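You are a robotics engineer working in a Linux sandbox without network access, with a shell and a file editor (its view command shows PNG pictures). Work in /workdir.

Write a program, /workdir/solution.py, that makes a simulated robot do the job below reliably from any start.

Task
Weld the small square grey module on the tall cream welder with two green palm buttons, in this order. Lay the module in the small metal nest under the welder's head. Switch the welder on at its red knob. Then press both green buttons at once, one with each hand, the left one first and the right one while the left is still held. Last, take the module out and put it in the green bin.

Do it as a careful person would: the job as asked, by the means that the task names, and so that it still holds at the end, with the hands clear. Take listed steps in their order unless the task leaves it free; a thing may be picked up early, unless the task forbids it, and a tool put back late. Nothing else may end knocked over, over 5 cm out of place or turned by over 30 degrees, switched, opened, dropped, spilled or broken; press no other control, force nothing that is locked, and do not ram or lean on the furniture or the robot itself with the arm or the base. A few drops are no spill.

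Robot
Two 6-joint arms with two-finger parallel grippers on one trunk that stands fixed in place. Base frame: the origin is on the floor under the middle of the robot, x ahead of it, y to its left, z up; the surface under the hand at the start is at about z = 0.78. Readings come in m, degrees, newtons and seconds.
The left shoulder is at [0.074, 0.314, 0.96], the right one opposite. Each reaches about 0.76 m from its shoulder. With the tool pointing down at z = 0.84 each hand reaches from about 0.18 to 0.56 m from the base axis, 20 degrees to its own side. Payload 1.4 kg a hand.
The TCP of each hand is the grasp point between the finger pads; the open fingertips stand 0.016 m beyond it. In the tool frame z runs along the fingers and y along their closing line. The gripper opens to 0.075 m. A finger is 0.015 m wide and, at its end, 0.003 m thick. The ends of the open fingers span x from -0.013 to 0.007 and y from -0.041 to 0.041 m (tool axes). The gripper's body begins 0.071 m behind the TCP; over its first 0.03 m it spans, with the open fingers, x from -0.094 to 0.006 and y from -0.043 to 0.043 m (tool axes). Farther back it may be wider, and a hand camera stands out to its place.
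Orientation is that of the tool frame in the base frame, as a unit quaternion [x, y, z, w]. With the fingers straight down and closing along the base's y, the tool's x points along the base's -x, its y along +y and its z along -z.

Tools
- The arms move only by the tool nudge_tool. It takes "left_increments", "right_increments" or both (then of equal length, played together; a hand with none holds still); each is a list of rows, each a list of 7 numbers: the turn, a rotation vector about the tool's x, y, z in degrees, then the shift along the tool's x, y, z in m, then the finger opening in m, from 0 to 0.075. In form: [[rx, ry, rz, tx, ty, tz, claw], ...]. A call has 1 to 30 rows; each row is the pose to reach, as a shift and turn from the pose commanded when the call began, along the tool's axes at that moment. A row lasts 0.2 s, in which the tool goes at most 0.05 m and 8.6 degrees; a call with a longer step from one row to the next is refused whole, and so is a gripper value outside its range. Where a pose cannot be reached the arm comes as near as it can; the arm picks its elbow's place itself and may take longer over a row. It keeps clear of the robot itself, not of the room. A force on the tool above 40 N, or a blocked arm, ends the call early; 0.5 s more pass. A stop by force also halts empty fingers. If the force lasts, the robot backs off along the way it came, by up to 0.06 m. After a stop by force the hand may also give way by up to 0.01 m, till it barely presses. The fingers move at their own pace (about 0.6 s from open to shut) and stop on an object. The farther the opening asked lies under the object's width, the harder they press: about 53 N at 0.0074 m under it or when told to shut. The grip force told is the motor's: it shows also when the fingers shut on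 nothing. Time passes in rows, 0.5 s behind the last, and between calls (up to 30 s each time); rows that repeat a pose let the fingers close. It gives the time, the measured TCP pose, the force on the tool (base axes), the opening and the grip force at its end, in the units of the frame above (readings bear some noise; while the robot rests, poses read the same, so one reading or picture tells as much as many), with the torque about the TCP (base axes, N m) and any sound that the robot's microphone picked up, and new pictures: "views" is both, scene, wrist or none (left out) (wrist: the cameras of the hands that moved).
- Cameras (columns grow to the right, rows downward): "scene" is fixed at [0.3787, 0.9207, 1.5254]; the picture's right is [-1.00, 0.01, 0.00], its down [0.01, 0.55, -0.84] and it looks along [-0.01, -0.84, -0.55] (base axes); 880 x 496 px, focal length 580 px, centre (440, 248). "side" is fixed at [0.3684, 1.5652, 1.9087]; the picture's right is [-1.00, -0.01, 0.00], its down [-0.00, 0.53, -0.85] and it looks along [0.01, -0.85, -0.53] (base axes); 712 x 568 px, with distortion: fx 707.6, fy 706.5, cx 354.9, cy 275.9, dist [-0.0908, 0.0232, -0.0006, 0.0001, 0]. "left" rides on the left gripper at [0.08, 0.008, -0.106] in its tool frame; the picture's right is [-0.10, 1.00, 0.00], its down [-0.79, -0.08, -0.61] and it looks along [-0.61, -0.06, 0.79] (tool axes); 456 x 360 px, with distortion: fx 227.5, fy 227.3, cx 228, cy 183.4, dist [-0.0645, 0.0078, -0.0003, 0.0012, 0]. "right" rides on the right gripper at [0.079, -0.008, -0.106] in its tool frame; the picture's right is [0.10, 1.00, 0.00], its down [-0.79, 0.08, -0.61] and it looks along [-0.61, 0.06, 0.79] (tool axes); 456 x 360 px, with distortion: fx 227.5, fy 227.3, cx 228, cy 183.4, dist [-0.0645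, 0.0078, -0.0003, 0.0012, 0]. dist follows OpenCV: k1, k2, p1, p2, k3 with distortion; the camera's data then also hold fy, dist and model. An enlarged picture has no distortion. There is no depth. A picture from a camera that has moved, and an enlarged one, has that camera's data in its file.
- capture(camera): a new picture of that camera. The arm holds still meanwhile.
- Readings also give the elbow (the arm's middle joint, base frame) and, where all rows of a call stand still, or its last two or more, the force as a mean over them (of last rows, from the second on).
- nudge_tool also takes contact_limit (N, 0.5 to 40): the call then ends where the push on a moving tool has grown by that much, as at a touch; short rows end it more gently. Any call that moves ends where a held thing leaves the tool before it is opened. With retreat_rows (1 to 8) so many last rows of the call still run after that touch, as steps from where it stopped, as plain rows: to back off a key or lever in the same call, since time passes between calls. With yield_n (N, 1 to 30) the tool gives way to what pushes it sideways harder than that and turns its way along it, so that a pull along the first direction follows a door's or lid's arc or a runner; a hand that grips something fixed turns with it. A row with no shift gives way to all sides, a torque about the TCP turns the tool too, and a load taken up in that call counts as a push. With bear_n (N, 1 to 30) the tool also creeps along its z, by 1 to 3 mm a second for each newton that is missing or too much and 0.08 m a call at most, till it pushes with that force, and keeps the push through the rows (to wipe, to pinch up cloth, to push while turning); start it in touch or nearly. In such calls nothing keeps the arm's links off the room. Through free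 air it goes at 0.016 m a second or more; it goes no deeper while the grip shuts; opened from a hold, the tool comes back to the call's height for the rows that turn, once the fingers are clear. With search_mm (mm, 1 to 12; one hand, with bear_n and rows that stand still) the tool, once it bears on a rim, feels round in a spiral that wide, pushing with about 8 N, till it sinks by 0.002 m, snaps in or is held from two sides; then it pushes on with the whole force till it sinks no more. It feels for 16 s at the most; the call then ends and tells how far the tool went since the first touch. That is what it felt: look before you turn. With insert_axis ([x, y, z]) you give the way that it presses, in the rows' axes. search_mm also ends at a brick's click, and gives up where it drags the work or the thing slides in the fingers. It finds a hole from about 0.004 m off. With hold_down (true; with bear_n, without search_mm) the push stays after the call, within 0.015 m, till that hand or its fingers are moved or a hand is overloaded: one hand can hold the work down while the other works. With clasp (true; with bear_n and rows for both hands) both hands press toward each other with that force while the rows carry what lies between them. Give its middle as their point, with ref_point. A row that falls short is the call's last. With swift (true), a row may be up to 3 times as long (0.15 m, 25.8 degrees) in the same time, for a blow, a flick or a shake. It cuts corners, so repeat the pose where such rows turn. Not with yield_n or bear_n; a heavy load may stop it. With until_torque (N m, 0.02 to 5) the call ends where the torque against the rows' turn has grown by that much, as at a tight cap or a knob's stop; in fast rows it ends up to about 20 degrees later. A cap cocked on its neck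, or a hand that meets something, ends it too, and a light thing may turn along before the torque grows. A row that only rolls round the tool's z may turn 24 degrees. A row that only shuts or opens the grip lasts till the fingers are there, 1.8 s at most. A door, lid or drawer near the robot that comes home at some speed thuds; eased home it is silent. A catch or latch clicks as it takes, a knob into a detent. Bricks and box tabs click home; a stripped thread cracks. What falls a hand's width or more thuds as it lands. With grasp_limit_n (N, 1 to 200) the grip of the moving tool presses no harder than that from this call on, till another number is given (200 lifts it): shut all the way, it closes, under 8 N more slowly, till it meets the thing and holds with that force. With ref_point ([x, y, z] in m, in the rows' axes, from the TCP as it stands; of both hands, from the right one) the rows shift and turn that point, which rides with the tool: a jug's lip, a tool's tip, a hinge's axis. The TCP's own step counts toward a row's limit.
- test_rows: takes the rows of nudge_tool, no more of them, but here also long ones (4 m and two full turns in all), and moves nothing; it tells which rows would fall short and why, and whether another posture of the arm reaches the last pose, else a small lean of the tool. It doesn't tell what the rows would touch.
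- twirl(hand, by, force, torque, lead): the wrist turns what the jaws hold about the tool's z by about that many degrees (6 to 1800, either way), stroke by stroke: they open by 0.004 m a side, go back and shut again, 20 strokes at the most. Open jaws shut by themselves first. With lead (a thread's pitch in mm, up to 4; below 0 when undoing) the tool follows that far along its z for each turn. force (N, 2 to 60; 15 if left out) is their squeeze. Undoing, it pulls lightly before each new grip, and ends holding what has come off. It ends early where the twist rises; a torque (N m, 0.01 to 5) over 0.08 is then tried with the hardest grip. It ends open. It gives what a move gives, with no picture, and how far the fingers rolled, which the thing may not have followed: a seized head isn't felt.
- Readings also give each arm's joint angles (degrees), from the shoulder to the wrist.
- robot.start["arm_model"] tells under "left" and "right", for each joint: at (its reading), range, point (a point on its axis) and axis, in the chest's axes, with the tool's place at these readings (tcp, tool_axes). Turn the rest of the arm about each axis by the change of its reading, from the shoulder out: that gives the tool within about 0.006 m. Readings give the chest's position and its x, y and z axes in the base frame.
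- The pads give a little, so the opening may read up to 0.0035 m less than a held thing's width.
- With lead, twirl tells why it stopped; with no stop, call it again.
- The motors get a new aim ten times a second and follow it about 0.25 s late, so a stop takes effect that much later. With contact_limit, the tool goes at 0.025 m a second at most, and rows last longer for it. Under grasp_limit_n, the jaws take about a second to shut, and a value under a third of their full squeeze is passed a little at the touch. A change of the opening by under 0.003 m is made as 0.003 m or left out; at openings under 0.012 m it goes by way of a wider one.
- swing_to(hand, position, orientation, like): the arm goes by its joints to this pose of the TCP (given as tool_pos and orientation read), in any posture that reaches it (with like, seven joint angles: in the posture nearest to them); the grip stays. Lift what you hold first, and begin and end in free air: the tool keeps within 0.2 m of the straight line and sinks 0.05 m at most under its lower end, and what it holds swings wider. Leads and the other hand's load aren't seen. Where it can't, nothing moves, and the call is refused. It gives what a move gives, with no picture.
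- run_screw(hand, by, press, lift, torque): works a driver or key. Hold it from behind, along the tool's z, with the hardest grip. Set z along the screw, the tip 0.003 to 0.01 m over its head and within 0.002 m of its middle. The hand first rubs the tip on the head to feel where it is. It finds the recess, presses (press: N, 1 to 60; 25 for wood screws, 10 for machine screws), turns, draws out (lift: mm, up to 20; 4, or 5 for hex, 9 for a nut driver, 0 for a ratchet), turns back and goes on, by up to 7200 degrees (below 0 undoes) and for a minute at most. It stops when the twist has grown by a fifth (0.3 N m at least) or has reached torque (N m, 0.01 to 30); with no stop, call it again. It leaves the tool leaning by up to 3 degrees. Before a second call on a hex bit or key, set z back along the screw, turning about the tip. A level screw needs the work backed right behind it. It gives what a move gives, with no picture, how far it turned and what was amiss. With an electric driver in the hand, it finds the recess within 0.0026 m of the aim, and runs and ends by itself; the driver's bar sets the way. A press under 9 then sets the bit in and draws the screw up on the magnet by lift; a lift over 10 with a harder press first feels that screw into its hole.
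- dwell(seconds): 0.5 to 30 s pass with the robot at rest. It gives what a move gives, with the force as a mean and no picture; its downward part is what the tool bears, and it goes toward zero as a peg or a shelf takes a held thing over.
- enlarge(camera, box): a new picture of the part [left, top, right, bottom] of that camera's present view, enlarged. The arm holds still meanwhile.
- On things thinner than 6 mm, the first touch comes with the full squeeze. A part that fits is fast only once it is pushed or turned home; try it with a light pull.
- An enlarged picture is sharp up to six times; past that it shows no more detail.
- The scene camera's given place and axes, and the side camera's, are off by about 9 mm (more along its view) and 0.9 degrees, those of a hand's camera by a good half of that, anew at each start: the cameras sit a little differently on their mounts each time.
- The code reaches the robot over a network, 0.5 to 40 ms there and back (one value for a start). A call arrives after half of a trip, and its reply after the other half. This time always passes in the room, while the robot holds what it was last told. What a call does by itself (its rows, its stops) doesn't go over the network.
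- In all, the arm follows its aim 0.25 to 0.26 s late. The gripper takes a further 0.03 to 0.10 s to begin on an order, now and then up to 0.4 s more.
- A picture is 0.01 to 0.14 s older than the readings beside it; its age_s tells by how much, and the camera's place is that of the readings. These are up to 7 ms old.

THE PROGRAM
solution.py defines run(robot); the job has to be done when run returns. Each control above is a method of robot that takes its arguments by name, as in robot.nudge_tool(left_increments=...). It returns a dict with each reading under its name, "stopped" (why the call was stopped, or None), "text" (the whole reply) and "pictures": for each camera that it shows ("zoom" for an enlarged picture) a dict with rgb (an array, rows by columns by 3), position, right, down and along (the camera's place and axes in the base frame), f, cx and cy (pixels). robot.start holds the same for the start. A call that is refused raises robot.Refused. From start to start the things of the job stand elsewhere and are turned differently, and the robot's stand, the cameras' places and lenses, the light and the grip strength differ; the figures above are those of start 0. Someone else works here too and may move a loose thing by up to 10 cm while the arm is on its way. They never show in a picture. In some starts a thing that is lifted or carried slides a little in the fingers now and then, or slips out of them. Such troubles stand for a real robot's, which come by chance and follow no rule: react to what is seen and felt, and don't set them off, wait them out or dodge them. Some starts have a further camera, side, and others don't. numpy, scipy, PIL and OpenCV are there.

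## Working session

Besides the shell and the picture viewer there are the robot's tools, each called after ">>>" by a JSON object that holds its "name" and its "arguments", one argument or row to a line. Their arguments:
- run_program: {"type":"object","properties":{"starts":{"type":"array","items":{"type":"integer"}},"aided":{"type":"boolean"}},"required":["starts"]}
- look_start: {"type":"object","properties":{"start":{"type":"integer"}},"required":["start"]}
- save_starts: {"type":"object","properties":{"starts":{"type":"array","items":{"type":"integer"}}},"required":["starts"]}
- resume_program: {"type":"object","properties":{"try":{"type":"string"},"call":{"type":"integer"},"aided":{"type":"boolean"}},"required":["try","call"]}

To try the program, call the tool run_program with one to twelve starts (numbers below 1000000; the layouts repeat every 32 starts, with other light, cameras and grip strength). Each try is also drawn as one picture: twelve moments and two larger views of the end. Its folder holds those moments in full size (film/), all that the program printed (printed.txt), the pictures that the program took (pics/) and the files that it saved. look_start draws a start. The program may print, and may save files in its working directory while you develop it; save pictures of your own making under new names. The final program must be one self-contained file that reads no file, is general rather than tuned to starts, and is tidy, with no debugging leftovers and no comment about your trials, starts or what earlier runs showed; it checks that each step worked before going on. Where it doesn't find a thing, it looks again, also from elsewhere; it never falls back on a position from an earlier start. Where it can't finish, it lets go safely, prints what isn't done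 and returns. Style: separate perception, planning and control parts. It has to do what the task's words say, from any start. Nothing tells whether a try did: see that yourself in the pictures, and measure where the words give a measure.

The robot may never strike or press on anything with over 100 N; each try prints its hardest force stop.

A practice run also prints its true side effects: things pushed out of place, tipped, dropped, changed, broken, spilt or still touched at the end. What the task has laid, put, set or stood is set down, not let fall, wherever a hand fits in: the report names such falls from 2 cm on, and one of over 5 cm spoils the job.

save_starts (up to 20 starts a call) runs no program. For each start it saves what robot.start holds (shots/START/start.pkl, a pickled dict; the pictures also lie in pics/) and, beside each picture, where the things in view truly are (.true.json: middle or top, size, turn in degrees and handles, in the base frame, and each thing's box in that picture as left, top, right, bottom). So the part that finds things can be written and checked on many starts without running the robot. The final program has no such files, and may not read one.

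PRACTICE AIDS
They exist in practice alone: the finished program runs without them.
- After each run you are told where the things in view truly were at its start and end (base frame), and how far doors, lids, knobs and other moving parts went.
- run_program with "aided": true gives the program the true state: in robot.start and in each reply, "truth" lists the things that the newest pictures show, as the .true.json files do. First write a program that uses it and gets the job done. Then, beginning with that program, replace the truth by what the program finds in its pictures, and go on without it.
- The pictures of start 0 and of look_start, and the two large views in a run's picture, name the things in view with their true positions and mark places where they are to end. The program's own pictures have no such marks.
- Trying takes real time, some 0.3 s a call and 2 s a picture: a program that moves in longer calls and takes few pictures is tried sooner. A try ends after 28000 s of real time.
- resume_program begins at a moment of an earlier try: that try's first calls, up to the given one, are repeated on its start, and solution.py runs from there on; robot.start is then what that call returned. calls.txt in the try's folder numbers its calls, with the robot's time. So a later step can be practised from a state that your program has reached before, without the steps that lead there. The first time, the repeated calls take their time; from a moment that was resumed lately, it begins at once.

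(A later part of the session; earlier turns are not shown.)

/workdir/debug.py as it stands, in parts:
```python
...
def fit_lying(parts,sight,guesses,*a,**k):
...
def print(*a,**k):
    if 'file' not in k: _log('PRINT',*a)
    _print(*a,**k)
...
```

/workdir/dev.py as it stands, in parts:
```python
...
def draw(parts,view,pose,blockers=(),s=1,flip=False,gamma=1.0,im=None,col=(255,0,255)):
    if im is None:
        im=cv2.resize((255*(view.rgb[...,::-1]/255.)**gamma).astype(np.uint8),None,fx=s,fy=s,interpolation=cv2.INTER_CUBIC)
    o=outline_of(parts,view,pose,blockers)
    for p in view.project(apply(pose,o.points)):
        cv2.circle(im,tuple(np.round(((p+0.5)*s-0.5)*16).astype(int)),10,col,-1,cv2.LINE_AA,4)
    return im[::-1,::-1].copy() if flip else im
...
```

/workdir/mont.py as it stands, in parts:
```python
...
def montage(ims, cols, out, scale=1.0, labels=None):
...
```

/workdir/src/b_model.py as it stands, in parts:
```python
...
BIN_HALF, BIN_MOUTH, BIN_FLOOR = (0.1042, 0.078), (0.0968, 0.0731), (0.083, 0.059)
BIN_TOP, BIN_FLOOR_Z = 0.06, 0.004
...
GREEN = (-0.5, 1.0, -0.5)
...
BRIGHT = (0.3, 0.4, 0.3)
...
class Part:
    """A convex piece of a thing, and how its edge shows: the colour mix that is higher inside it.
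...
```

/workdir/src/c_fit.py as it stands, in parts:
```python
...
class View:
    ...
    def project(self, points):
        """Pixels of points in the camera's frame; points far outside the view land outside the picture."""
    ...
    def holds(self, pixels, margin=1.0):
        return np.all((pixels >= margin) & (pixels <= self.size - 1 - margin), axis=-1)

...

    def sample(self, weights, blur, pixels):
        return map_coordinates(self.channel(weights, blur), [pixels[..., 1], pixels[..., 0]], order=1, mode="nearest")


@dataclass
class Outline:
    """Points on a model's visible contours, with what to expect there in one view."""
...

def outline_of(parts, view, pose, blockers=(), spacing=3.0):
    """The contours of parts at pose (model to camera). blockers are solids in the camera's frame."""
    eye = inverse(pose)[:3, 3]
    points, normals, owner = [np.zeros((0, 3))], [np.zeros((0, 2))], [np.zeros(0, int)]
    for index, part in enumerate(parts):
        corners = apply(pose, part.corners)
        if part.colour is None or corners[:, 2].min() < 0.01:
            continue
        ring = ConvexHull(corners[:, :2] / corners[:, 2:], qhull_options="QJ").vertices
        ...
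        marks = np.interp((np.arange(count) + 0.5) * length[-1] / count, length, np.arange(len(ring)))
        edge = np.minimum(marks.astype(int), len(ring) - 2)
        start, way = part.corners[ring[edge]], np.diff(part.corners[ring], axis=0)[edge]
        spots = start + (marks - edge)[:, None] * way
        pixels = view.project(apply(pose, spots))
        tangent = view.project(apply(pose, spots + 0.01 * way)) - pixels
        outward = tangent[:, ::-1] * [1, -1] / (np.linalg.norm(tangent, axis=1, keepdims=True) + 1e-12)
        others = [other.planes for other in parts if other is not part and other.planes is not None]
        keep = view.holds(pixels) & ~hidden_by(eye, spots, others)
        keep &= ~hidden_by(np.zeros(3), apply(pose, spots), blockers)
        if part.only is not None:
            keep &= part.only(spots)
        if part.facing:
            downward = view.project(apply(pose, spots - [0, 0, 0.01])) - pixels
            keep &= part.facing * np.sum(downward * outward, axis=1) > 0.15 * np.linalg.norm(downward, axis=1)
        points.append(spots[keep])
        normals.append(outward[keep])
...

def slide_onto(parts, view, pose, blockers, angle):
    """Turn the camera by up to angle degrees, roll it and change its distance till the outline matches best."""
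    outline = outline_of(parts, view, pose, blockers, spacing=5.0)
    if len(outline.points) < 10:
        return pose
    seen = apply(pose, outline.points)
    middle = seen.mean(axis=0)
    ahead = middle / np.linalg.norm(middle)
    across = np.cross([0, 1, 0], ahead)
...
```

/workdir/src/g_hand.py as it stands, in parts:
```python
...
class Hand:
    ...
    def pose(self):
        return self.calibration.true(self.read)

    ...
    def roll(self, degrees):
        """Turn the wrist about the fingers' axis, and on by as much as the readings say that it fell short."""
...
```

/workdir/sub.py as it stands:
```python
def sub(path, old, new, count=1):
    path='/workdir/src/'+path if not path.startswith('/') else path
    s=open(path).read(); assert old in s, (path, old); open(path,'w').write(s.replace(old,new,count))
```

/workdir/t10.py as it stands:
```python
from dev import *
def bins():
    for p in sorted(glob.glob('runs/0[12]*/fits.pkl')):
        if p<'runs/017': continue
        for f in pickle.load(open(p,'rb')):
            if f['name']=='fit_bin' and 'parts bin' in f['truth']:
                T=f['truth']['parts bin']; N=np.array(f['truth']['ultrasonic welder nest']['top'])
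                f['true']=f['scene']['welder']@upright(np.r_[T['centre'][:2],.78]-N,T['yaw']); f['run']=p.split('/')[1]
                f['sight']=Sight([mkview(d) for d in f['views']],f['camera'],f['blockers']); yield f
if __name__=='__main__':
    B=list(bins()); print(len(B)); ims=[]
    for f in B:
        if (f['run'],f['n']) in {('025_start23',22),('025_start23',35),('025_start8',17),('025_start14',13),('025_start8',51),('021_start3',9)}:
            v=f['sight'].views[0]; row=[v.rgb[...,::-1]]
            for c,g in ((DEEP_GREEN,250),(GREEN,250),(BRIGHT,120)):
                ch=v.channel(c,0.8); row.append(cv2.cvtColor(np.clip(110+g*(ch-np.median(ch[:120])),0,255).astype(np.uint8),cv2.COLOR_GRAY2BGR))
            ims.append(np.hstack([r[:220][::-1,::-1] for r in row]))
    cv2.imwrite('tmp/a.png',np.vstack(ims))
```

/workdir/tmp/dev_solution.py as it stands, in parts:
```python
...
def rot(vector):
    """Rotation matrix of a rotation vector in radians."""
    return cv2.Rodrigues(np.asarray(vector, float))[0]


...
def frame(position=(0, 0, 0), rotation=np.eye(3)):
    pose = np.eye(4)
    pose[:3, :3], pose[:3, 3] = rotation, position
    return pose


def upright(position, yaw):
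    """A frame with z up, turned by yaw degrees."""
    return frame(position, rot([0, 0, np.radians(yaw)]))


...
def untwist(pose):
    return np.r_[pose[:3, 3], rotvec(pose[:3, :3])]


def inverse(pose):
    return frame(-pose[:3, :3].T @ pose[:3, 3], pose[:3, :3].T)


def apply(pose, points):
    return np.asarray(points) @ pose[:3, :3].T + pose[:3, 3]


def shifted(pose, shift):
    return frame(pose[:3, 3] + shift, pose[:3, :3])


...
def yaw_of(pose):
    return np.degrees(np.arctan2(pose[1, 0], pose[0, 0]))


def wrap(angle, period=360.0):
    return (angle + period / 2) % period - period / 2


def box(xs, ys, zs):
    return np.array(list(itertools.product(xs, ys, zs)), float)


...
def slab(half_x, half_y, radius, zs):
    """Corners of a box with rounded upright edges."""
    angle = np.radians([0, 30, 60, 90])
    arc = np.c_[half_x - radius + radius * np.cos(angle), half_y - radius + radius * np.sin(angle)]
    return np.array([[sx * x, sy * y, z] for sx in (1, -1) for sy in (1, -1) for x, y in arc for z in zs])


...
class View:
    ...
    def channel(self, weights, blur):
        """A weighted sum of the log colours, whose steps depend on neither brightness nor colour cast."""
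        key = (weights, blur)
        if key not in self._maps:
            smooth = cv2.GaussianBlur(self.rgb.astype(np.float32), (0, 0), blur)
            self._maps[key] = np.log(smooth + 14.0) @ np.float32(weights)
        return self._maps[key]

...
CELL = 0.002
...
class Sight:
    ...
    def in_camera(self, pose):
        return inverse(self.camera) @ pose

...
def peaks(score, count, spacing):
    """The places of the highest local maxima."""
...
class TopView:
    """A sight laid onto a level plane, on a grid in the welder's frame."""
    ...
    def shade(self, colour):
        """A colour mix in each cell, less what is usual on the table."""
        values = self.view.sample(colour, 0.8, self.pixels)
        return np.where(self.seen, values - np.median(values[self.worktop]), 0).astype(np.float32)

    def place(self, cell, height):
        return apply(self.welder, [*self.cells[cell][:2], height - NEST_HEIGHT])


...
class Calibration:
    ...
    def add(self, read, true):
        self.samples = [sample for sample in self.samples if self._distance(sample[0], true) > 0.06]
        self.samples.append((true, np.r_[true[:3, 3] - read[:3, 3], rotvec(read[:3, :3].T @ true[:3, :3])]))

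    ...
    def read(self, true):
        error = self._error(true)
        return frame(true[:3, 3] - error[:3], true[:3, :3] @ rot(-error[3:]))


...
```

```bash
cd /workdir && cat > t11.py <<'EOF'
from t10 import *
B=list(bins())
seen=set(); ims=[]
for f in B:
    key=(f['run'],f['camera'][:3,3].round(3).tobytes())
    if key in seen: continue
    seen.add(key)
    e=untwist(inverse(f['true'])@f['fit']); print(f['run'],f['n'],'dist %.2f'%np.linalg.norm(f['camera'][:3,3]-f['true'][:3,3]),'h %.2f'%(f['camera'][2,3]-.78),(e[:3]*1e3).round(1),round(wrap(np.degrees(e[5]),180),1))
    if (f['run'],f['n']) in {('025_start23',22),('025_start23',35),('025_start8',17),('025_start14',13),('025_start8',51),('021_start3',9)}:
        v=f['sight'].views[0]; row=[v.rgb[...,::-1]]
        for c,g in ((GREEN,250),):
            ch=v.channel(c,0.8); row.append(cv2.cvtColor(np.clip(90+g*(ch-np.median(ch[:120])),0,255).astype(np.uint8),cv2.COLOR_GRAY2BGR))
        ims.append(np.hstack([r[:240][::-1,::-1] for r in row]))
montage(ims,2,'tmp/a.png',1.0)
EOF
python3 t11.py
```

```text
019_start3 9 dist 0.57 h 0.23 [ 7.1  0.7 -0.5] 0.5
021_start3 9 dist 0.57 h 0.23 [ 6.9  0.  -0.5] 0.7
021_start3 31 dist 0.21 h 0.17 [-11.5   1.   -2. ] 0.9
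024_start0 9 dist 0.56 h 0.25 [-5.4 -3.  -0.5] 0.8
024_start0 33 dist 0.21 h 0.17 [-4.3 -3.  -1.7] 0.8
024_start23 10 dist 0.32 h 0.25 [29.2 22.7 -3.4] 89.7
024_start23 28 dist 0.20 h 0.16 [22.3 22.3 -0.2] -88.7
024_start23 34 dist 0.32 h 0.24 [ 26.6 -25.4  -1. ] 89.9
024_start23 37 dist 0.21 h 0.17 [ 17.4 -40.9  -1. ] 87.4
024_start23 43 dist 0.32 h 0.24 [ 27.  -25.2  -1.1] 89.8
024_start23 46 dist 0.21 h 0.17 [ 21.6 -40.4  -0.9] 87.4
024_start23 52 dist 0.31 h 0.24 [ 27.3 -25.5  -1.1] 90.0
024_start23 55 dist 0.21 h 0.17 [ 19.9 -40.7  -0.9] 87.4
024_start23 61 dist 0.32 h 0.24 [29.8 21.8 -3.2] -90.0
024_start23 64 dist 0.20 h 0.17 [20.5 21.6 -0.4] -88.8
024_start23 70 dist 0.31 h 0.24 [ 27.7 -25.5  -1.1] 89.9
024_start23 73 dist 0.21 h 0.17 [ 15.6 -41.   -1. ] 87.3
024_start23 79 dist 0.31 h 0.24 [30.5 21.  -3.3] -90.0
024_start23 82 dist 0.20 h 0.16 [30.2 21.6 -0.1] -88.8
024_start23 88 dist 0.31 h 0.24 [ 27.5 -25.   -0.9] 90.0
024_start23 91 dist 0.21 h 0.17 [ 17.7 -40.9  -1. ] 87.2
024_start23 97 dist 0.31 h 0.24 [ 27.9 -25.8  -1.1] -89.9
024_start23 100 dist 0.21 h 0.16 [ 21.4 -41.6  -1. ] 87.3
024_start23 106 dist 0.31 h 0.24 [ 28.  -25.8  -1.1] 89.9
024_start23 109 dist 0.21 h 0.16 [ 19.6 -41.3  -1. ] 87.1
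024_start23 115 dist 0.31 h 0.24 [ 28.2 -25.7  -1.1] -90.0
024_start23 118 dist 0.21 h 0.17 [ 18.9 -40.8  -1. ] 87.3
024_start4 9 dist 0.52 h 0.24 [ 1.9 -1.1 -1.4] -0.8
024_start4 35 dist 0.21 h 0.17 [-1.2 -2.5 -0. ] 0.3
024_start8 7 dist 0.69 h 0.24 [ 60.4 -31.3  -4.5] 87.8
025_start14 7 dist 0.70 h 0.24 [100.9  -2.2  -3. ] -0.4
025_start14 11 dist 0.68 h 0.24 [-91.1  -3.4  -2.3] 5.2
025_start14 13 dist 0.41 h 0.24 [ 5.8  2.2 -3.9] 0.4
025_start23 11 dist 0.31 h 0.24 [ 25.8 -25.7  -1.1] -90.0
025_start23 13 dist 0.29 h 0.24 [ 0.4 -4.8 -3.8] 0.2
025_start23 16 dist 0.91 h 0.24 [ -3.9 -40.6  -7.2] 2.5
025_start23 18 dist 0.29 h 0.24 [55.8 -1.1 -2.2] -0.1
025_start23 20 dist 0.80 h 0.24 [-36.1  -6.8   3.1] 79.4
025_start23 22 dist 0.37 h 0.24 [10.5 -1.7 -4.7] -0.3
025_start23 25 dist 0.25 h 0.24 [127.4   8.1   2.9] -23.4
025_start23 27 dist 0.28 h 0.24 [ 3.6 -2.7 -4. ] -0.1
025_start23 33 dist 0.39 h 0.32 [ 4.2 -0.2 -2.7] -0.0
025_start23 35 dist 0.31 h 0.24 [33.3 -3.6 -3. ] -0.5
025_start29 9 dist 0.58 h 0.24 [ 3.2 -2.6 -4.9] -0.1
025_start29 31 dist 0.21 h 0.15 [ 5.4 -2.5 -2. ] 0.7
025_start8 7 dist 0.69 h 0.24 [ 57.4 -30.4  -4.4] 89.8
025_start8 10 dist 0.48 h 0.35 [28.   1.2 -4.7] 0.1
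025_start8 14 dist 0.44 h 0.24 [-5.7  2.3  0.7] 2.6
025_start8 17 dist 0.35 h 0.19 [ 8.5  2.2 -3.6] 0.1
025_start8 19 dist 0.53 h 0.24 [-10.4   4.4   2.1] -0.1
025_start8 51 dist 0.23 h 0.12 [-3.1  1.7  2.1] -0.3
025_start8 56 dist 0.23 h 0.13 [ 3.1 -2.9 -1.5] -0.0
025_start8 61 dist 0.19 h 0.11 [ 3.  -4.1 -1. ] 0.0
025_start8 66 dist 0.19 h 0.11 [ 2.6 -3.8 -0.7] -0.1
025_start8 71 dist 0.19 h 0.11 [ 2.5 -3.9 -1. ] -0.1
025_start8 76 dist 0.19 h 0.11 [ 2.8 -3.9 -1.1] -0.0
```

View /workdir/tmp/a.png

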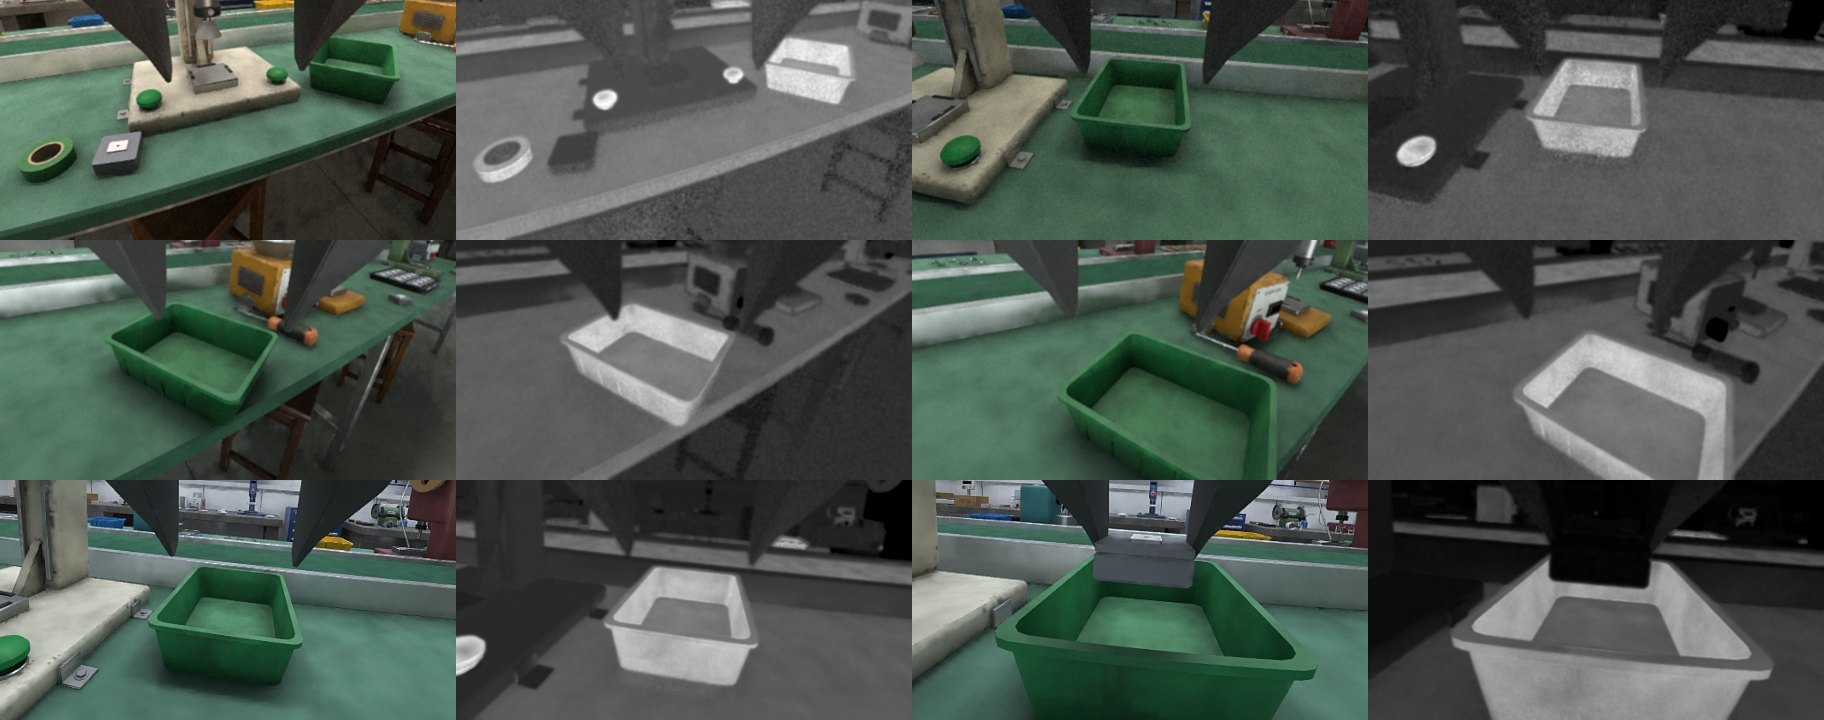

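```bash
cd /workdir && cat > t11.py <<'EOF'
from t10 import *
B=[]; seen=set()
for f in bins():
    key=(f['run'],f['camera'][:3,3].round(2).tobytes())
    if key not in seen and not (f['run']=='024_start23' and f['n']>40): B.append(f)
    seen.add(key)
PALE=tuple(-c for c in GREEN)
def parts_new(floor=True):
    rings=[slab(0.099, 0.075, 0.012, (BIN_TOP - 0.004,)), slab(0.0863, 0.0626, 0.012, (0,))]
    body=Part(np.vstack(rings), GREEN, only=lambda spots: spots[:, 2] < 0.05, most=160)
    P=[body, Part(slab(*BIN_HALF, 0.014, (BIN_TOP,)), BRIGHT, most=120, facing=1), Part(slab(*BIN_MOUTH, 0.01, (BIN_TOP,)), GREEN, most=160, facing=-1)]
    if floor:
        body.planes=None
        P.append(Part(slab(*BIN_FLOOR,0.01,(BIN_FLOOR_Z,)),PALE,facing=-1))
        corners=np.array([[[sx*x,sy*y,z] for x,y,z in ((*BIN_MOUTH,BIN_TOP),(*BIN_FLOOR,0))] for sx,sy in((1,1),(1,-1),(-1,-1),(-1,1))])
        for k in range(4):
            w=np.vstack([corners[k],corners[k-1]]); P.append(Part(np.vstack([w,w*[1.02,1.02,1]])))
    return P
def ev(parts,search,turns,label):
    t=time.time(); out=[]
    for f in B:
        g=f['guess']; near=np.linalg.norm(f['camera'][:3,3]-f['true'][:3,3])<0.24 and f['scene']['bin'] is not None
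        fit=fit_lying(parts,f['sight'],[g@upright((0,0,0),a) for a in ((0,) if near else turns)],search=search)
        e=untwist(inverse(f['true'])@fit.pose); yaw=wrap(yaw_of(fit.pose)-yaw_of(f['true']),180)
        out.append(f"{f['run']:12s} {f['n']:3d} {'N' if near else ' '} d {np.linalg.norm(f['camera'][:3,3]-f['true'][:3,3]):.2f} g {np.linalg.norm(g[:2,3]-f['true'][:2,3])*1e3:3.0f} s {fit.support:.2f} n {fit.count:3d} e {e[0]*1e3:5.1f} {e[1]*1e3:5.1f} {e[2]*1e3:4.1f} {yaw:5.1f}")
        f['new']=fit
    print(label,time.time()-t); return out
if __name__=='__main__':
    a=ev(parts_new(False),4,range(0,180,20),'nofloor'); b=ev(parts_new(True),4,range(0,180,20),'floor')
    for x,y in zip(a,b): print(x,'|',y[31:])
EOF
python3 t11.py
```

```text
nofloor 18.844204425811768
floor 23.66996169090271
019_start3     9   d 0.57 g  22 s 0.94 n  93 e   7.1   0.4 -0.7   0.7 |  s 0.78 n  99 e   6.1   0.4 -1.0   0.4
021_start3     9   d 0.57 g  24 s 0.96 n  92 e   6.5  -0.2 -0.8   0.8 |  s 0.78 n  96 e   6.6  -0.4 -0.7   0.5
021_start3    31 N d 0.21 g   7 s 0.88 n  65 e  -7.5   6.9  1.2   0.6 |  s 0.47 n 134 e  -6.9  -1.2  1.5   0.6
024_start0     9   d 0.56 g  50 s 0.86 n 129 e  -3.0  -1.9  0.1   1.0 |  s 0.74 n 149 e  -2.8  -1.8  0.1   1.1
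024_start0    33 N d 0.21 g   6 s 0.80 n 111 e  -4.3  -2.9 -1.9   0.8 |  s 0.60 n 148 e  -4.3  -2.9 -1.9   0.8
024_start23   10   d 0.32 g  63 s 0.49 n  91 e  26.3 -25.2 -1.1  89.9 |  s 0.38 n 126 e  28.7  23.0 -3.4  89.9
024_start23   28 N d 0.20 g  37 s 0.14 n 174 e  29.0  22.8 -0.0 -88.6 |  s 0.13 n 187 e  25.2  22.6 -0.2 -88.6
024_start23   34   d 0.32 g  59 s 0.55 n  93 e  28.2  -0.3 -2.9   0.0 |  s 0.36 n 131 e  26.3 -25.4 -1.0  89.9
024_start23   37 N d 0.21 g  37 s 0.19 n 108 e  22.2 -41.6 -0.9  87.3 |  s 0.17 n 127 e  13.4 -40.9 -1.0  87.3
024_start4     9   d 0.52 g  51 s 0.78 n 144 e   1.5  -1.9 -1.4  -0.7 |  s 0.68 n 165 e   1.8  -1.6 -1.5  -0.8
024_start4    35 N d 0.21 g   2 s 0.79 n 115 e  -1.2  -2.4 -0.2   0.3 |  s 0.60 n 151 e  -1.2  -2.4 -0.2   0.3
024_start8     7   d 0.69 g 110 s 0.44 n  85 e  45.4 -33.3 -4.9 -88.9 |  s 0.44 n  91 e  40.7 -33.7 -5.6  88.5
025_start14    7   d 0.70 g 105 s 0.56 n  88 e  87.6  -7.4 -4.6  -0.3 |  s 0.53 n  96 e  73.2  -9.1 -5.5  -0.6
025_start14   11   d 0.68 g  95 s 0.25 n  61 e -47.3 -26.1  3.5  84.5 |  s 0.22 n  64 e -45.3 -23.0  3.4  86.4
025_start14   13   d 0.41 g  42 s 0.66 n 149 e   5.2   2.6 -3.1   1.4 |  s 0.66 n 161 e   7.6   2.2 -4.5   0.3
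025_start23   11   d 0.31 g  61 s 0.46 n  93 e  25.5 -25.8 -1.0 -90.0 |  s 0.37 n 130 e  28.0  22.8 -3.4 -89.9
025_start23   13   d 0.29 g  38 s 0.97 n  66 e   0.3  -4.5 -3.8   0.2 |  s 0.63 n 102 e   0.2  -4.5 -3.8   0.2
025_start23   16   d 0.91 g  83 s 0.80 n  80 e  -3.9 -41.2 -7.4   2.0 |  s 0.80 n  80 e  -3.9 -41.2 -7.4   2.1
025_start23   18   d 0.29 g  81 s 0.29 n 171 e  63.6  -0.3 -1.9   0.3 |  s 0.21 n 172 e  26.7 -32.9 -0.9 -89.9
025_start23   20   d 0.80 g  66 s 0.59 n  49 e -14.1  -0.4  1.5 -10.5 |  s 0.42 n  62 e -62.8   7.2  1.9  -4.2
025_start23   22   d 0.37 g  63 s 0.38 n 188 e  13.8  -4.3 -6.5  -0.6 |  s 0.54 n 226 e   7.0   0.7 -3.0   0.6
025_start23   25   d 0.25 g  92 s 0.15 n  72 e  89.9  -7.3 -0.2  -0.2 |  s 0.00 n   0 e 125.6   6.7  2.3 -25.0
025_start23   27   d 0.28 g  56 s 0.97 n  79 e   4.2  -2.7 -4.5  -0.1 |  s 0.34 n 143 e  49.7  -3.0 -4.4  -0.1
025_start23   33   d 0.39 g  57 s 0.82 n 102 e   3.8   0.2 -2.6   0.3 |  s 0.65 n 130 e   3.8   0.3 -2.5   0.3
025_start23   35   d 0.31 g  73 s 0.61 n 163 e   7.7  -4.3 -4.3  -0.4 |  s 0.36 n 186 e  38.9 -29.5 -2.3  89.4
025_start29    9   d 0.58 g  67 s 0.84 n  94 e   1.9  -2.7 -4.7   0.1 |  s 0.71 n 110 e   2.1  -2.7 -4.7   0.1
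025_start29   31 N d 0.21 g   4 s 0.74 n 133 e   1.4  -2.3  1.3   0.6 |  s 0.62 n 163 e   1.1  -2.5  1.5   0.5
025_start8     7   d 0.69 g 109 s 0.48 n  81 e  39.9 -32.8 -4.8 -89.2 |  s 0.33 n  81 e 101.3  -0.6 -3.0   2.5
025_start8    10   d 0.48 g 108 s 0.84 n  51 e  23.8   0.9 -5.0   0.1 |  s 0.48 n  88 e  23.9   1.0 -5.0   0.0
025_start8    14   d 0.44 g  16 s 0.85 n 113 e -10.7   0.8  4.0  -0.3 |  s 0.79 n 119 e -10.2   4.9  3.8   1.2
025_start8    17   d 0.35 g  56 s 0.37 n 174 e  10.7   2.2 -4.1   0.1 |  s 0.38 n 183 e  16.7   2.3 -4.4   0.2
025_start8    19   d 0.53 g  49 s 0.91 n  92 e -10.6   4.5  2.2   0.2 |  s 0.81 n  98 e -10.2   4.6  2.0   0.1
025_start8    51 N d 0.23 g  11 s 0.65 n 132 e  -1.4   0.8  1.3  -0.1 |  s 0.60 n 174 e   0.6   1.1  1.8   0.6
025_start8    56 N d 0.23 g   3 s 0.74 n 127 e   3.2  -2.9 -1.7  -0.0 |  s 0.63 n 171 e   0.6   1.0  2.1   0.6
025_start8    61 N d 0.19 g   4 s 1.00 n  66 e   3.0  -4.1 -1.1   0.0 |  s 0.64 n 120 e   5.7  -0.1  1.4   0.2
025_start8    66 N d 0.19 g   5 s 1.00 n  64 e   2.7  -3.8 -0.8  -0.1 |  s 0.60 n 115 e   6.0  -0.5  1.6   0.1
025_start8    76 N d 0.19 g   5 s 1.00 n  71 e   2.8  -3.9 -1.3  -0.1 |  s 0.60 n 122 e   5.5  -0.6  1.3   0.2
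```

```bash
cd /workdir && cat > t12.py <<'EOF'
from t11 import *
def outline_ring(half, count=5):
    """Points along the sides of a rectangle."""
    along = np.linspace(-0.8, 0.8, count)
    return np.vstack([np.c_[a * np.ones(count), along][:, ::way] * half for a in (1, -1) for way in (1, -1)])
def spot_bin(sight, welder):
    tops = [TopView(sight, welder, height) for height in (0, BIN_TOP / 2, BIN_TOP)]
    foot, wall, rim = (cv2.blur(np.where(top.seen, np.clip(top.shade(GREEN) / 0.3, 0, 1), 0.2), (3, 3))[::3, ::3] for top in tops)
    def on_ring(green, half, yaw):
        steps = np.rint(outline_ring(half) @ rot([0, 0, np.radians(yaw)])[:2, :2].T / (3 * CELL)).astype(int)
        return np.array([np.roll(green, -step, (0, 1)) for step in steps])
    yaws = np.arange(0, 180, 7.5)
    scores = np.array([on_ring(wall, np.add(BIN_FLOOR, BIN_MOUTH) / 2, yaw).mean(axis=0)
                       - np.minimum(on_ring(foot, np.add(BIN_FLOOR, 0.016), yaw), on_ring(rim, np.add(BIN_HALF, 0.012), yaw)).mean(axis=0) for yaw in yaws])
    best = scores.max(axis=0)
    return [(best[c], upright(tops[0].place((3 * c[0], 3 * c[1]), 0), yaw_of(welder) + yaws[scores[:, c[0], c[1]].argmax()])) for c in peaks(best, 2, 30)]
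if __name__=='__main__':
  P=parts_new(False); ims=[]
  for f in B:
    t=time.time(); r=spot_bin(f['sight'],f['scene']['welder']); t=time.time()-t
    txt=f"{f['run']:12s} {f['n']:3d} d {np.linalg.norm(f['camera'][:3,3]-f['true'][:3,3]):.2f} t {t:.1f}"
    s,g=r[0]; e=untwist(inverse(f['true'])@g); txt+=f" score {s:.2f} {r[1][0]:.2f} e {e[0]*1e3:5.0f} {e[1]*1e3:4.0f} {wrap(yaw_of(g)-yaw_of(f['true']),180):4.0f}"
    fit=fit_lying(P,f['sight'],[g@upright((0,0,0),a) for a in (0,-5,5)],search=2)
    e=untwist(inverse(f['true'])@fit.pose); yaw=wrap(yaw_of(fit.pose)-yaw_of(f['true']),180)
    print(txt,f"| s {fit.support:.2f} n {fit.count:3d} e {e[0]*1e3:5.1f} {e[1]*1e3:5.1f} {e[2]*1e3:4.1f} {yaw:5.1f}")
    if (f['run'],f['n']) in {('025_start23',22),('025_start23',35),('025_start8',17),('025_start14',13),('025_start8',51),('024_start4',35)}:
        ims.append(draw(parts_new(True),f['sight'].views[0],f['sight'].in_camera(fit.pose),f['sight'].blockers,s=2,flip=True,gamma=.7)[250:])
  montage(ims,2,'tmp/a.png',1.0)
EOF
python3 t12.py
```

```text
019_start3     9 d 0.57 t 0.9 score 0.76 0.32 e     8   14    0 | s 0.94 n  93 e   6.7   0.4 -0.9   0.8
021_start3     9 d 0.57 t 0.9 score 0.73 0.18 e    13   10    0 | s 0.95 n  92 e   6.3  -0.2 -0.9   0.9
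021_start3    31 d 0.21 t 0.2 score 0.56 0.28 e   -17  -20    0 | s 0.94 n  67 e -11.6   1.0 -2.2   0.9
024_start0     9 d 0.56 t 0.9 score 0.89 0.31 e    -6    0    5 | s 0.89 n 129 e   1.3   0.0  1.8   1.1
024_start0    33 d 0.21 t 0.2 score 0.56 0.26 e    -7   -6   12 | s 0.80 n 111 e  -4.3  -2.9 -1.9   0.8
024_start23   10 d 0.32 t 0.6 score 0.56 0.15 e    49  -19  -88 | s 0.49 n  90 e  25.8 -24.9 -0.7  89.8
024_start23   28 d 0.20 t 0.2 score 0.45 0.29 e    30   -3  -88 | s 0.00 n   0 e  28.0  12.3 -4.8 -89.6
024_start23   34 d 0.32 t 0.6 score 0.62 0.13 e    57  -17  -88 | s 0.48 n  97 e  26.4 -25.4 -1.0  89.9
024_start23   37 d 0.21 t 0.3 score 0.35 0.28 e    20    3  -88 | s 0.00 n   0 e  24.6  19.6 -3.9 -86.7
024_start4     9 d 0.52 t 0.9 score 0.80 0.29 e    60   34  -52 | s 0.12 n 131 e  92.2  49.4  3.3 -49.4
024_start4    35 d 0.21 t 0.2 score 0.55 0.38 e    -6    4   15 | s 0.22 n 113 e  -2.1  -4.1  3.2   5.0
024_start8     7 d 0.69 t 0.6 score 0.68 0.31 e    32   18  -38 | s 0.35 n  74 e  12.2  19.2 -2.4 -24.6
025_start14    7 d 0.70 t 0.7 score 0.72 0.32 e    21   12  -52 | s 0.24 n  71 e   9.8  10.8 -0.6 -56.0
025_start14   11 d 0.68 t 0.9 score 0.43 0.19 e   -39  -18  -52 | s 0.31 n  51 e -40.9 -18.8 -0.1 -51.9
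025_start14   13 d 0.41 t 0.5 score 0.96 0.36 e   -15    0    0 | s 0.61 n 153 e  -1.3  -0.9  0.5   0.0
025_start23   11 d 0.31 t 0.6 score 0.58 0.14 e    49  -19  -88 | s 0.47 n  91 e  25.2 -25.6 -0.7  90.0
025_start23   13 d 0.29 t 0.5 score 0.70 0.11 e    36   -5    2 | s 0.97 n  66 e   0.1  -4.3 -3.7   0.2
025_start23   16 d 0.91 t 0.9 score 0.90 0.44 e     6  -23   70 | s 0.37 n  75 e   7.4 -25.1 -0.3  72.8
025_start23   18 d 0.29 t 0.3 score 0.64 0.07 e     3  -29    2 | s 0.81 n  95 e   4.5  -0.9 -2.7  -0.2
025_start23   20 d 0.80 t 0.8 score 0.60 0.25 e   -45   -3   70 | s 0.72 n  47 e -32.1 -22.3  1.1  86.4
025_start23   22 d 0.37 t 0.4 score 0.85 0.09 e    17  -16   77 | s 0.28 n 182 e  24.2 -21.8  1.6  89.6
025_start23   25 d 0.25 t 1.0 score 0.39 0.31 e    28    6   -6 | s 0.00 n   0 e  27.8  -6.4 -3.0   0.3
025_start23   27 d 0.28 t 1.0 score 0.62 0.19 e    30   -3  -13 | s 0.97 n  79 e   3.9  -2.8 -4.4  -0.1
025_start23   33 d 0.39 t 0.6 score 0.55 0.18 e    17   -2    2 | s 0.83 n 102 e   2.8   1.2 -1.6   0.3
025_start23   35 d 0.31 t 0.4 score 0.78 0.09 e     1   -7    2 | s 0.80 n 160 e   5.9  -1.7 -2.1  -0.0
025_start29    9 d 0.58 t 0.9 score 0.60 0.20 e    -3  -39   15 | s 0.52 n  99 e  -5.1 -21.1 -1.6   4.3
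025_start29   31 d 0.21 t 0.2 score 0.53 0.37 e     2    3    8 | s 0.84 n 130 e   5.5   0.4 -2.3   0.7
025_start8     7 d 0.69 t 0.6 score 0.63 0.35 e     2   24  -22 | s 0.91 n  76 e  -2.7   3.6 -1.0  -1.6
numpy/_core/fromnumeric.py:3860: RuntimeWarning: Mean of empty slice.
  return _methods._mean(a, axis=axis, dtype=dtype,
numpy/_core/_methods.py:144: RuntimeWarning: invalid value encountered in divide
  ret = ret.dtype.type(ret / rcount)
Traceback (most recent call last):
  File "/workdir/t12.py", line 22, in <module>
    s,g=r[0]; e=untwist(inverse(f['true'])@g); txt+=f" score {s:.2f} {r[1][0]:.2f} e {e[0]*1e3:5.0f} {e[1]*1e3:4.0f} {wrap(yaw_of(g)-yaw_of(f['true']),180):4.0f}"
                                                                      ~^^^
IndexError: list index out of range
```

View /workdir/tmp/a.png

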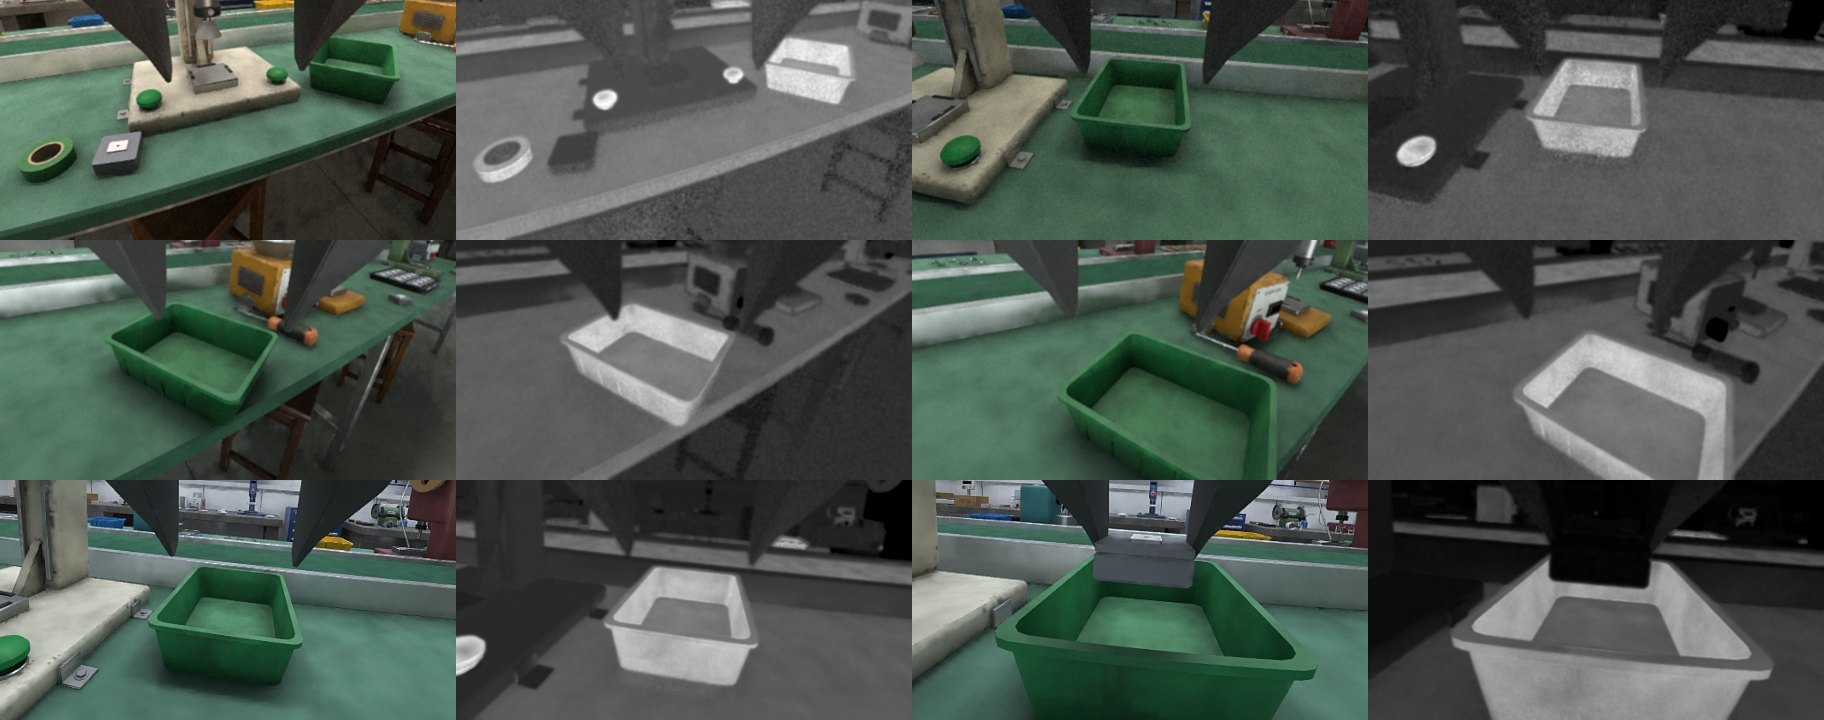

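```bash
cd /workdir && cp -r src old/src_before_bin && python3 - <<'EOF'
from sub import sub
s=open('src/c_fit.py').read()
a=s.index('def slide_onto'); b=s.index('@dataclass\nclass Fit')
new='''def match(outline, placings, blur):
    """How well the outline lies on edges, for each of several placings of its points in the camera's frame."""
    pixels = np.rint(outline.view.project(placings)).astype(int)
    inside = outline.view.holds(pixels)
    pixels[~inside] = 0
    score = np.zeros(len(placings))
    for index, part in enumerate(outline.parts):
        rows = outline.owner == index
        if rows.any():
            slopes = outline.view.slopes(part.colour, blur)[pixels[:, rows, 1], pixels[:, rows, 0]]
            step = -1.4 * blur * np.sum(slopes * outline.normals[rows], axis=-1)
            step = np.clip(step, -0.05, 0.25) if part.signed else 0.5 * np.minimum(np.abs(step), 0.25)
            score += np.sum(step * inside[:, rows], axis=1)
    return score


def slide_onto(parts, view, pose, blockers, angle):
    """Turn the camera by up to angle degrees, roll it and change its distance till the outline matches best."""
    outline = outline_of(parts, view, pose, blockers, spacing=5.0)
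    if len(outline.points) < 10:
        return pose
    seen = apply(pose, outline.points)
    middle = seen.mean(axis=0)
    ahead = middle / np.linalg.norm(middle)
    across = np.cross([0, 1, 0], ahead)
    across /= np.linalg.norm(across)
    blur = float(np.round(max(1.5, view.focal[0] * np.radians(angle) / 20), 1))
    pitch = blur / view.focal[0]
    steps = np.arange(-np.radians(angle), np.radians(angle) + pitch / 2, pitch)
    turns = np.array([a * across + b * np.cross(ahead, across) for a in steps for b in steps])
    matrices = Rotation.from_rotvec(turns).as_matrix()
    prior = 1 - 0.15 * np.sum(turns ** 2, axis=1) / np.radians(angle) ** 2
    best = (-np.inf, pose)
    for scale, roll in itertools.product((1.0, 0.93, 1.07), (0.0, -angle / 2.5, angle / 2.5)):
        change = frame((scale - 1) * middle, rot(ahead * np.radians(roll)))
        score = prior * match(outline, apply(change, seen) @ matrices.transpose(0, 2, 1), blur)
        if score.max() > best[0]:
            best = (score.max(), frame(rotation=matrices[np.argmax(score)]) @ change @ pose)
    return best[1]


def slide_along(parts, view, pose, reach, pitch):
    """Shift a thing by up to reach on the surface that it stands on; gives the best match and the pose with it."""
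    outline = outline_of(parts, view, pose, spacing=5.0, margin=-np.inf)
    steps = np.arange(-reach, reach + pitch / 2, pitch)
    shifts = box(steps, steps, (0,)) @ pose[:3, :3].T
    blur = float(np.round(max(1.0, 0.6 * pitch * view.focal[0] / np.linalg.norm(pose[:3, 3]))))
    score = match(outline, apply(pose, outline.points) + shifts[:, None], blur)
    return score.max(), shifted(pose, shifts[np.argmax(score)])


'''
open('src/c_fit.py','w').write(s[:a]+new+s[b:])
sub('c_fit.py','''    def sample(self''','''    def slopes(self, weights, blur):
        """The gradient of a channel, along the columns and along the rows."""
        key = (weights, blur, "slopes")
        if key not in self._maps:
            self._maps[key] = np.stack(np.gradient(self.channel(weights, blur))[::-1], -1)
        return self._maps[key]

    def sample(self''')
sub('c_fit.py','blockers=(), spacing=3.0):','blockers=(), spacing=3.0, margin=1.0):')
sub('c_fit.py','keep = view.holds(pixels) & ~hidden','keep = view.holds(pixels, margin) & ~hidden')
EOF
cat > t12.py <<'EOF'
from t11 import *
def find(parts,sight,guess,turns,reach,keep=3):
    slid=sorted((slide_along(parts,sight.views[0],sight.in_camera(guess@upright((0,0,0),a)),reach,0.005) for a in turns),key=lambda x:-x[0])
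    return fit_lying(parts,sight,[sight.camera@p for _,p in slid[:keep]]),slid[0][0]
if __name__=='__main__':
  ims=[]
  for f in B:
    g=f['guess']; near=np.linalg.norm(f['camera'][:3,3]-f['true'][:3,3])<0.24 and f['scene']['bin'] is not None
    txt=f"{f['run']:12s} {f['n']:3d} {'N' if near else ' '} d {np.linalg.norm(f['camera'][:3,3]-f['true'][:3,3]):.2f} g {np.linalg.norm(g[:2,3]-f['true'][:2,3])*1e3:3.0f}"
    for P in (parts_new(False),parts_new(True)):
        t=time.time(); fit,sc=find(P,f['sight'],g,(-3,0,3) if near else np.arange(0,180,7.5),0.03 if near else 0.11); t=time.time()-t
        e=untwist(inverse(f['true'])@fit.pose); yaw=wrap(yaw_of(fit.pose)-yaw_of(f['true']),180)
        txt+=f" | t {t:.1f} sc {sc:4.1f} s {fit.support:.2f} n {fit.count:3d} e {e[0]*1e3:5.1f} {e[1]*1e3:5.1f} {e[2]*1e3:4.1f} {yaw:5.1f}"
    print(txt)
    if (f['run'],f['n']) in {('025_start23',22),('025_start23',35),('025_start8',17),('025_start14',13),('025_start8',51),('024_start4',35)}:
        ims.append(draw(P,f['sight'].views[0],f['sight'].in_camera(fit.pose),f['sight'].blockers,s=2,flip=True,gamma=.7)[250:])
  montage(ims,2,'tmp/a.png',1.0)
EOF
python3 t12.py
```

```text
019_start3     9   d 0.57 g  22 | t 0.5 sc 11.0 s 0.95 n  93 e   6.8   0.4 -0.8   0.8 | t 0.6 sc 10.6 s 0.78 n  99 e   5.4   0.3 -1.3   0.6
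021_start3     9   d 0.57 g  24 | t 0.5 sc 10.9 s 0.95 n  92 e   5.8  -0.2 -1.0   0.8 | t 0.6 sc 10.5 s 0.78 n  96 e   5.8  -0.4 -1.0   0.5
021_start3    31 N d 0.21 g   7 | t 0.1 sc 10.0 s 0.89 n  65 e  -7.5   7.8  1.1   0.9 | t 0.1 sc 13.9 s 0.49 n 134 e  -6.8  -1.3  1.5   0.6
024_start0     9   d 0.56 g  50 | t 0.6 sc 11.5 s 0.88 n 130 e   1.8   0.3  2.0   1.0 | t 0.6 sc 11.5 s 0.77 n 149 e   1.4   0.1  1.8   1.1
024_start0    33 N d 0.21 g   6 | t 0.1 sc 15.5 s 0.80 n 111 e  -4.3  -2.9 -1.9   0.8 | t 0.1 sc 16.8 s 0.60 n 148 e  -4.3  -2.9 -1.9   0.8
024_start23   10   d 0.32 g  63 | t 1.1 sc  9.2 s 0.78 n  78 e   3.2   1.4 -1.7   0.1 | t 1.3 sc 10.9 s 0.60 n 101 e   3.3   1.4 -1.7   0.0
024_start23   28 N d 0.20 g  37 | t 0.1 sc  5.0 s 0.36 n  80 e   9.4  22.5  0.2 -88.7 | t 0.1 sc  3.9 s 0.13 n 200 e  27.0  22.7 -0.1 -88.7
024_start23   34   d 0.32 g  59 | t 1.0 sc 10.7 s 0.83 n  84 e   3.5   1.0 -1.7   0.2 | t 1.2 sc 11.5 s 0.64 n 118 e  11.5   0.9 -1.8   0.3
024_start23   37 N d 0.21 g  37 | t 0.1 sc  4.6 s 0.35 n  66 e   0.9 -41.7 -0.1  87.2 | t 0.1 sc  4.1 s 0.24 n 106 e   6.9 -42.0 -0.1  87.2
024_start4     9   d 0.52 g  51 | t 0.5 sc 14.4 s 0.91 n 144 e  -4.4  -7.1  1.5  -0.1 | t 0.6 sc 14.8 s 0.79 n 165 e  -4.4  -7.1  1.5  -0.1
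024_start4    35 N d 0.21 g   2 | t 0.1 sc 15.7 s 0.79 n 115 e  -1.2  -2.4 -0.2   0.3 | t 0.1 sc 16.3 s 0.60 n 151 e  -1.2  -2.4 -0.2   0.3
024_start8     7   d 0.69 g 110 | t 0.4 sc  6.6 s 0.94 n  79 e  -1.6   0.5 -2.0  -0.3 | t 0.5 sc  6.6 s 0.95 n  79 e  -1.8   0.6 -2.0  -0.2
025_start14    7   d 0.70 g 105 | t 0.4 sc  7.1 s 0.98 n  84 e  -1.9   2.4 -1.2   0.6 | t 0.4 sc  7.1 s 0.98 n  84 e  -1.8   2.4 -1.2   0.6
025_start14   11   d 0.68 g  95 | t 0.4 sc  6.7 s 0.94 n  51 e  -4.6   3.9 -0.7   0.2 | t 0.4 sc  6.7 s 0.96 n  50 e  -4.8   3.7 -0.5   0.9
025_start14   13   d 0.41 g  42 | t 0.5 sc 12.5 s 0.61 n 152 e   0.6  -0.4 -0.5   0.2 | t 0.7 sc 12.2 s 0.64 n 161 e   6.5   2.0 -4.0   0.3
025_start23   11   d 0.31 g  61 | t 1.0 sc 10.1 s 0.84 n  80 e   2.7   0.7 -1.9   0.3 | t 1.2 sc 11.2 s 0.63 n 105 e   2.8   0.6 -2.0   0.4
025_start23   13   d 0.29 g  38 | t 0.9 sc  8.5 s 0.18 n 164 e   8.1 -139.6  0.2  12.4 | t 1.1 sc  8.0 s 0.58 n 101 e  -4.7  -2.0 -0.6   0.5
025_start23   16   d 0.91 g  83 | t 0.4 sc  4.7 s 0.73 n  79 e   1.1 -11.1 -0.6  -0.0 | t 0.4 sc  4.7 s 0.73 n  79 e   1.1 -11.1 -0.6  -0.0
025_start23   18   d 0.29 g  81 | t 0.9 sc 10.0 s 0.29 n 136 e  -0.1 -155.1 -0.1  89.5 | t 1.1 sc  9.4 s 0.57 n 134 e   4.4  -0.7 -2.6  -0.3
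025_start23   20   d 0.80 g  66 | t 0.4 sc  5.9 s 0.94 n  47 e  -6.5  -6.0 -0.1  -0.9 | t 0.4 sc  5.4 s 0.98 n  42 e  -7.2  -6.7 -0.4   1.7
025_start23   22   d 0.37 g  63 | t 0.7 sc 14.1 s 0.83 n 193 e   2.7   5.1  0.3  -0.5 | t 0.7 sc 14.9 s 0.71 n 226 e   2.7   5.1  0.3  -0.5
025_start23   25   d 0.25 g  92 | t 1.0 sc  8.6 s 0.25 n 174 e 178.2  50.3 -1.0  67.3 | t 1.3 sc  8.4 s 0.20 n 224 e 179.5  53.9 -0.7  66.2
025_start23   27   d 0.28 g  56 | t 0.9 sc  8.1 s 0.22 n 180 e 155.9   3.1 -0.3  89.4 | t 1.2 sc  7.8 s 0.19 n 206 e 155.5   1.3 -0.1  89.2
025_start23   33   d 0.39 g  57 | t 0.8 sc  9.8 s 0.82 n 102 e   2.6   1.4 -1.3   0.3 | t 1.0 sc 10.8 s 0.65 n 129 e   2.6   1.3 -1.4   0.3
025_start23   35   d 0.31 g  73 | t 0.7 sc  9.7 s 0.80 n 160 e   5.9  -1.7 -2.1  -0.0 | t 0.9 sc 11.2 s 0.61 n 209 e   5.9  -1.7 -2.1  -0.0
025_start29    9   d 0.58 g  67 | t 0.4 sc  8.3 s 0.84 n  94 e  -5.6  -5.0 -1.6   0.3 | t 0.5 sc  8.4 s 0.71 n 110 e  -5.7  -5.0 -1.6   0.3
025_start29   31 N d 0.21 g   4 | t 0.1 sc 18.3 s 0.60 n 121 e   1.7  -5.1  1.6  -0.5 | t 0.1 sc 19.2 s 0.47 n 152 e   1.6  -5.2  1.7  -0.5
025_start8     7   d 0.69 g 109 | t 0.4 sc  6.5 s 0.96 n  76 e   1.6  -0.9 -2.6  -1.1 | t 0.4 sc  6.4 s 0.97 n  74 e   0.0   0.3 -2.1  -0.6
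025_start8    10   d 0.48 g 108 | t 0.5 sc  5.7 s 0.46 n  83 e 221.7  28.2  0.8  -0.2 | t 0.6 sc  5.4 s 0.41 n  90 e 221.3  -0.4  1.0  -0.1
025_start8    14   d 0.44 g  16 | t 0.5 sc 13.9 s 0.83 n 112 e -10.3   1.1  3.7  -0.1 | t 0.6 sc 13.2 s 0.76 n 119 e  -9.3   5.2  3.3   1.3
025_start8    17   d 0.35 g  56 | t 0.6 sc 15.8 s 0.79 n 187 e -11.8   4.2  4.0   0.6 | t 0.8 sc 14.8 s 0.77 n 198 e -12.4   5.3  4.3  -0.2
025_start8    19   d 0.53 g  49 | t 0.5 sc 10.5 s 0.92 n  92 e  -9.0   4.3  1.5   0.1 | t 0.7 sc 10.9 s 0.81 n  96 e  -7.6   4.1  1.1  -0.2
025_start8    51 N d 0.23 g  11 | t 0.1 sc 20.0 s 0.63 n 131 e   2.3  -2.8 -2.0  -0.4 | t 0.1 sc 21.9 s 0.61 n 175 e   0.7   1.1  1.8   0.6
025_start8    56 N d 0.23 g   3 | t 0.1 sc 18.2 s 0.72 n 130 e  -0.9   0.6  1.6   0.0 | t 0.1 sc 20.8 s 0.63 n 171 e   0.6   1.0  2.1   0.6
025_start8    61 N d 0.19 g   4 | t 0.1 sc 19.2 s 0.44 n 117 e  22.2  -4.2 -1.2  -0.1 | t 0.1 sc 21.8 s 0.35 n 153 e  22.1  -4.2 -1.1  -0.1
025_start8    66 N d 0.19 g   5 | t 0.1 sc 16.0 s 0.46 n 120 e  23.1  -4.0 -0.8  -0.1 | t 0.1 sc 18.7 s 0.36 n 155 e  23.0  -4.0 -0.9  -0.1
025_start8    76 N d 0.19 g   5 | t 0.1 sc 15.5 s 1.00 n  72 e   2.8  -4.0 -1.2  -0.0 | t 0.1 sc 18.5 s 0.51 n 141 e  12.9  -4.2 -1.3  -0.0
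```

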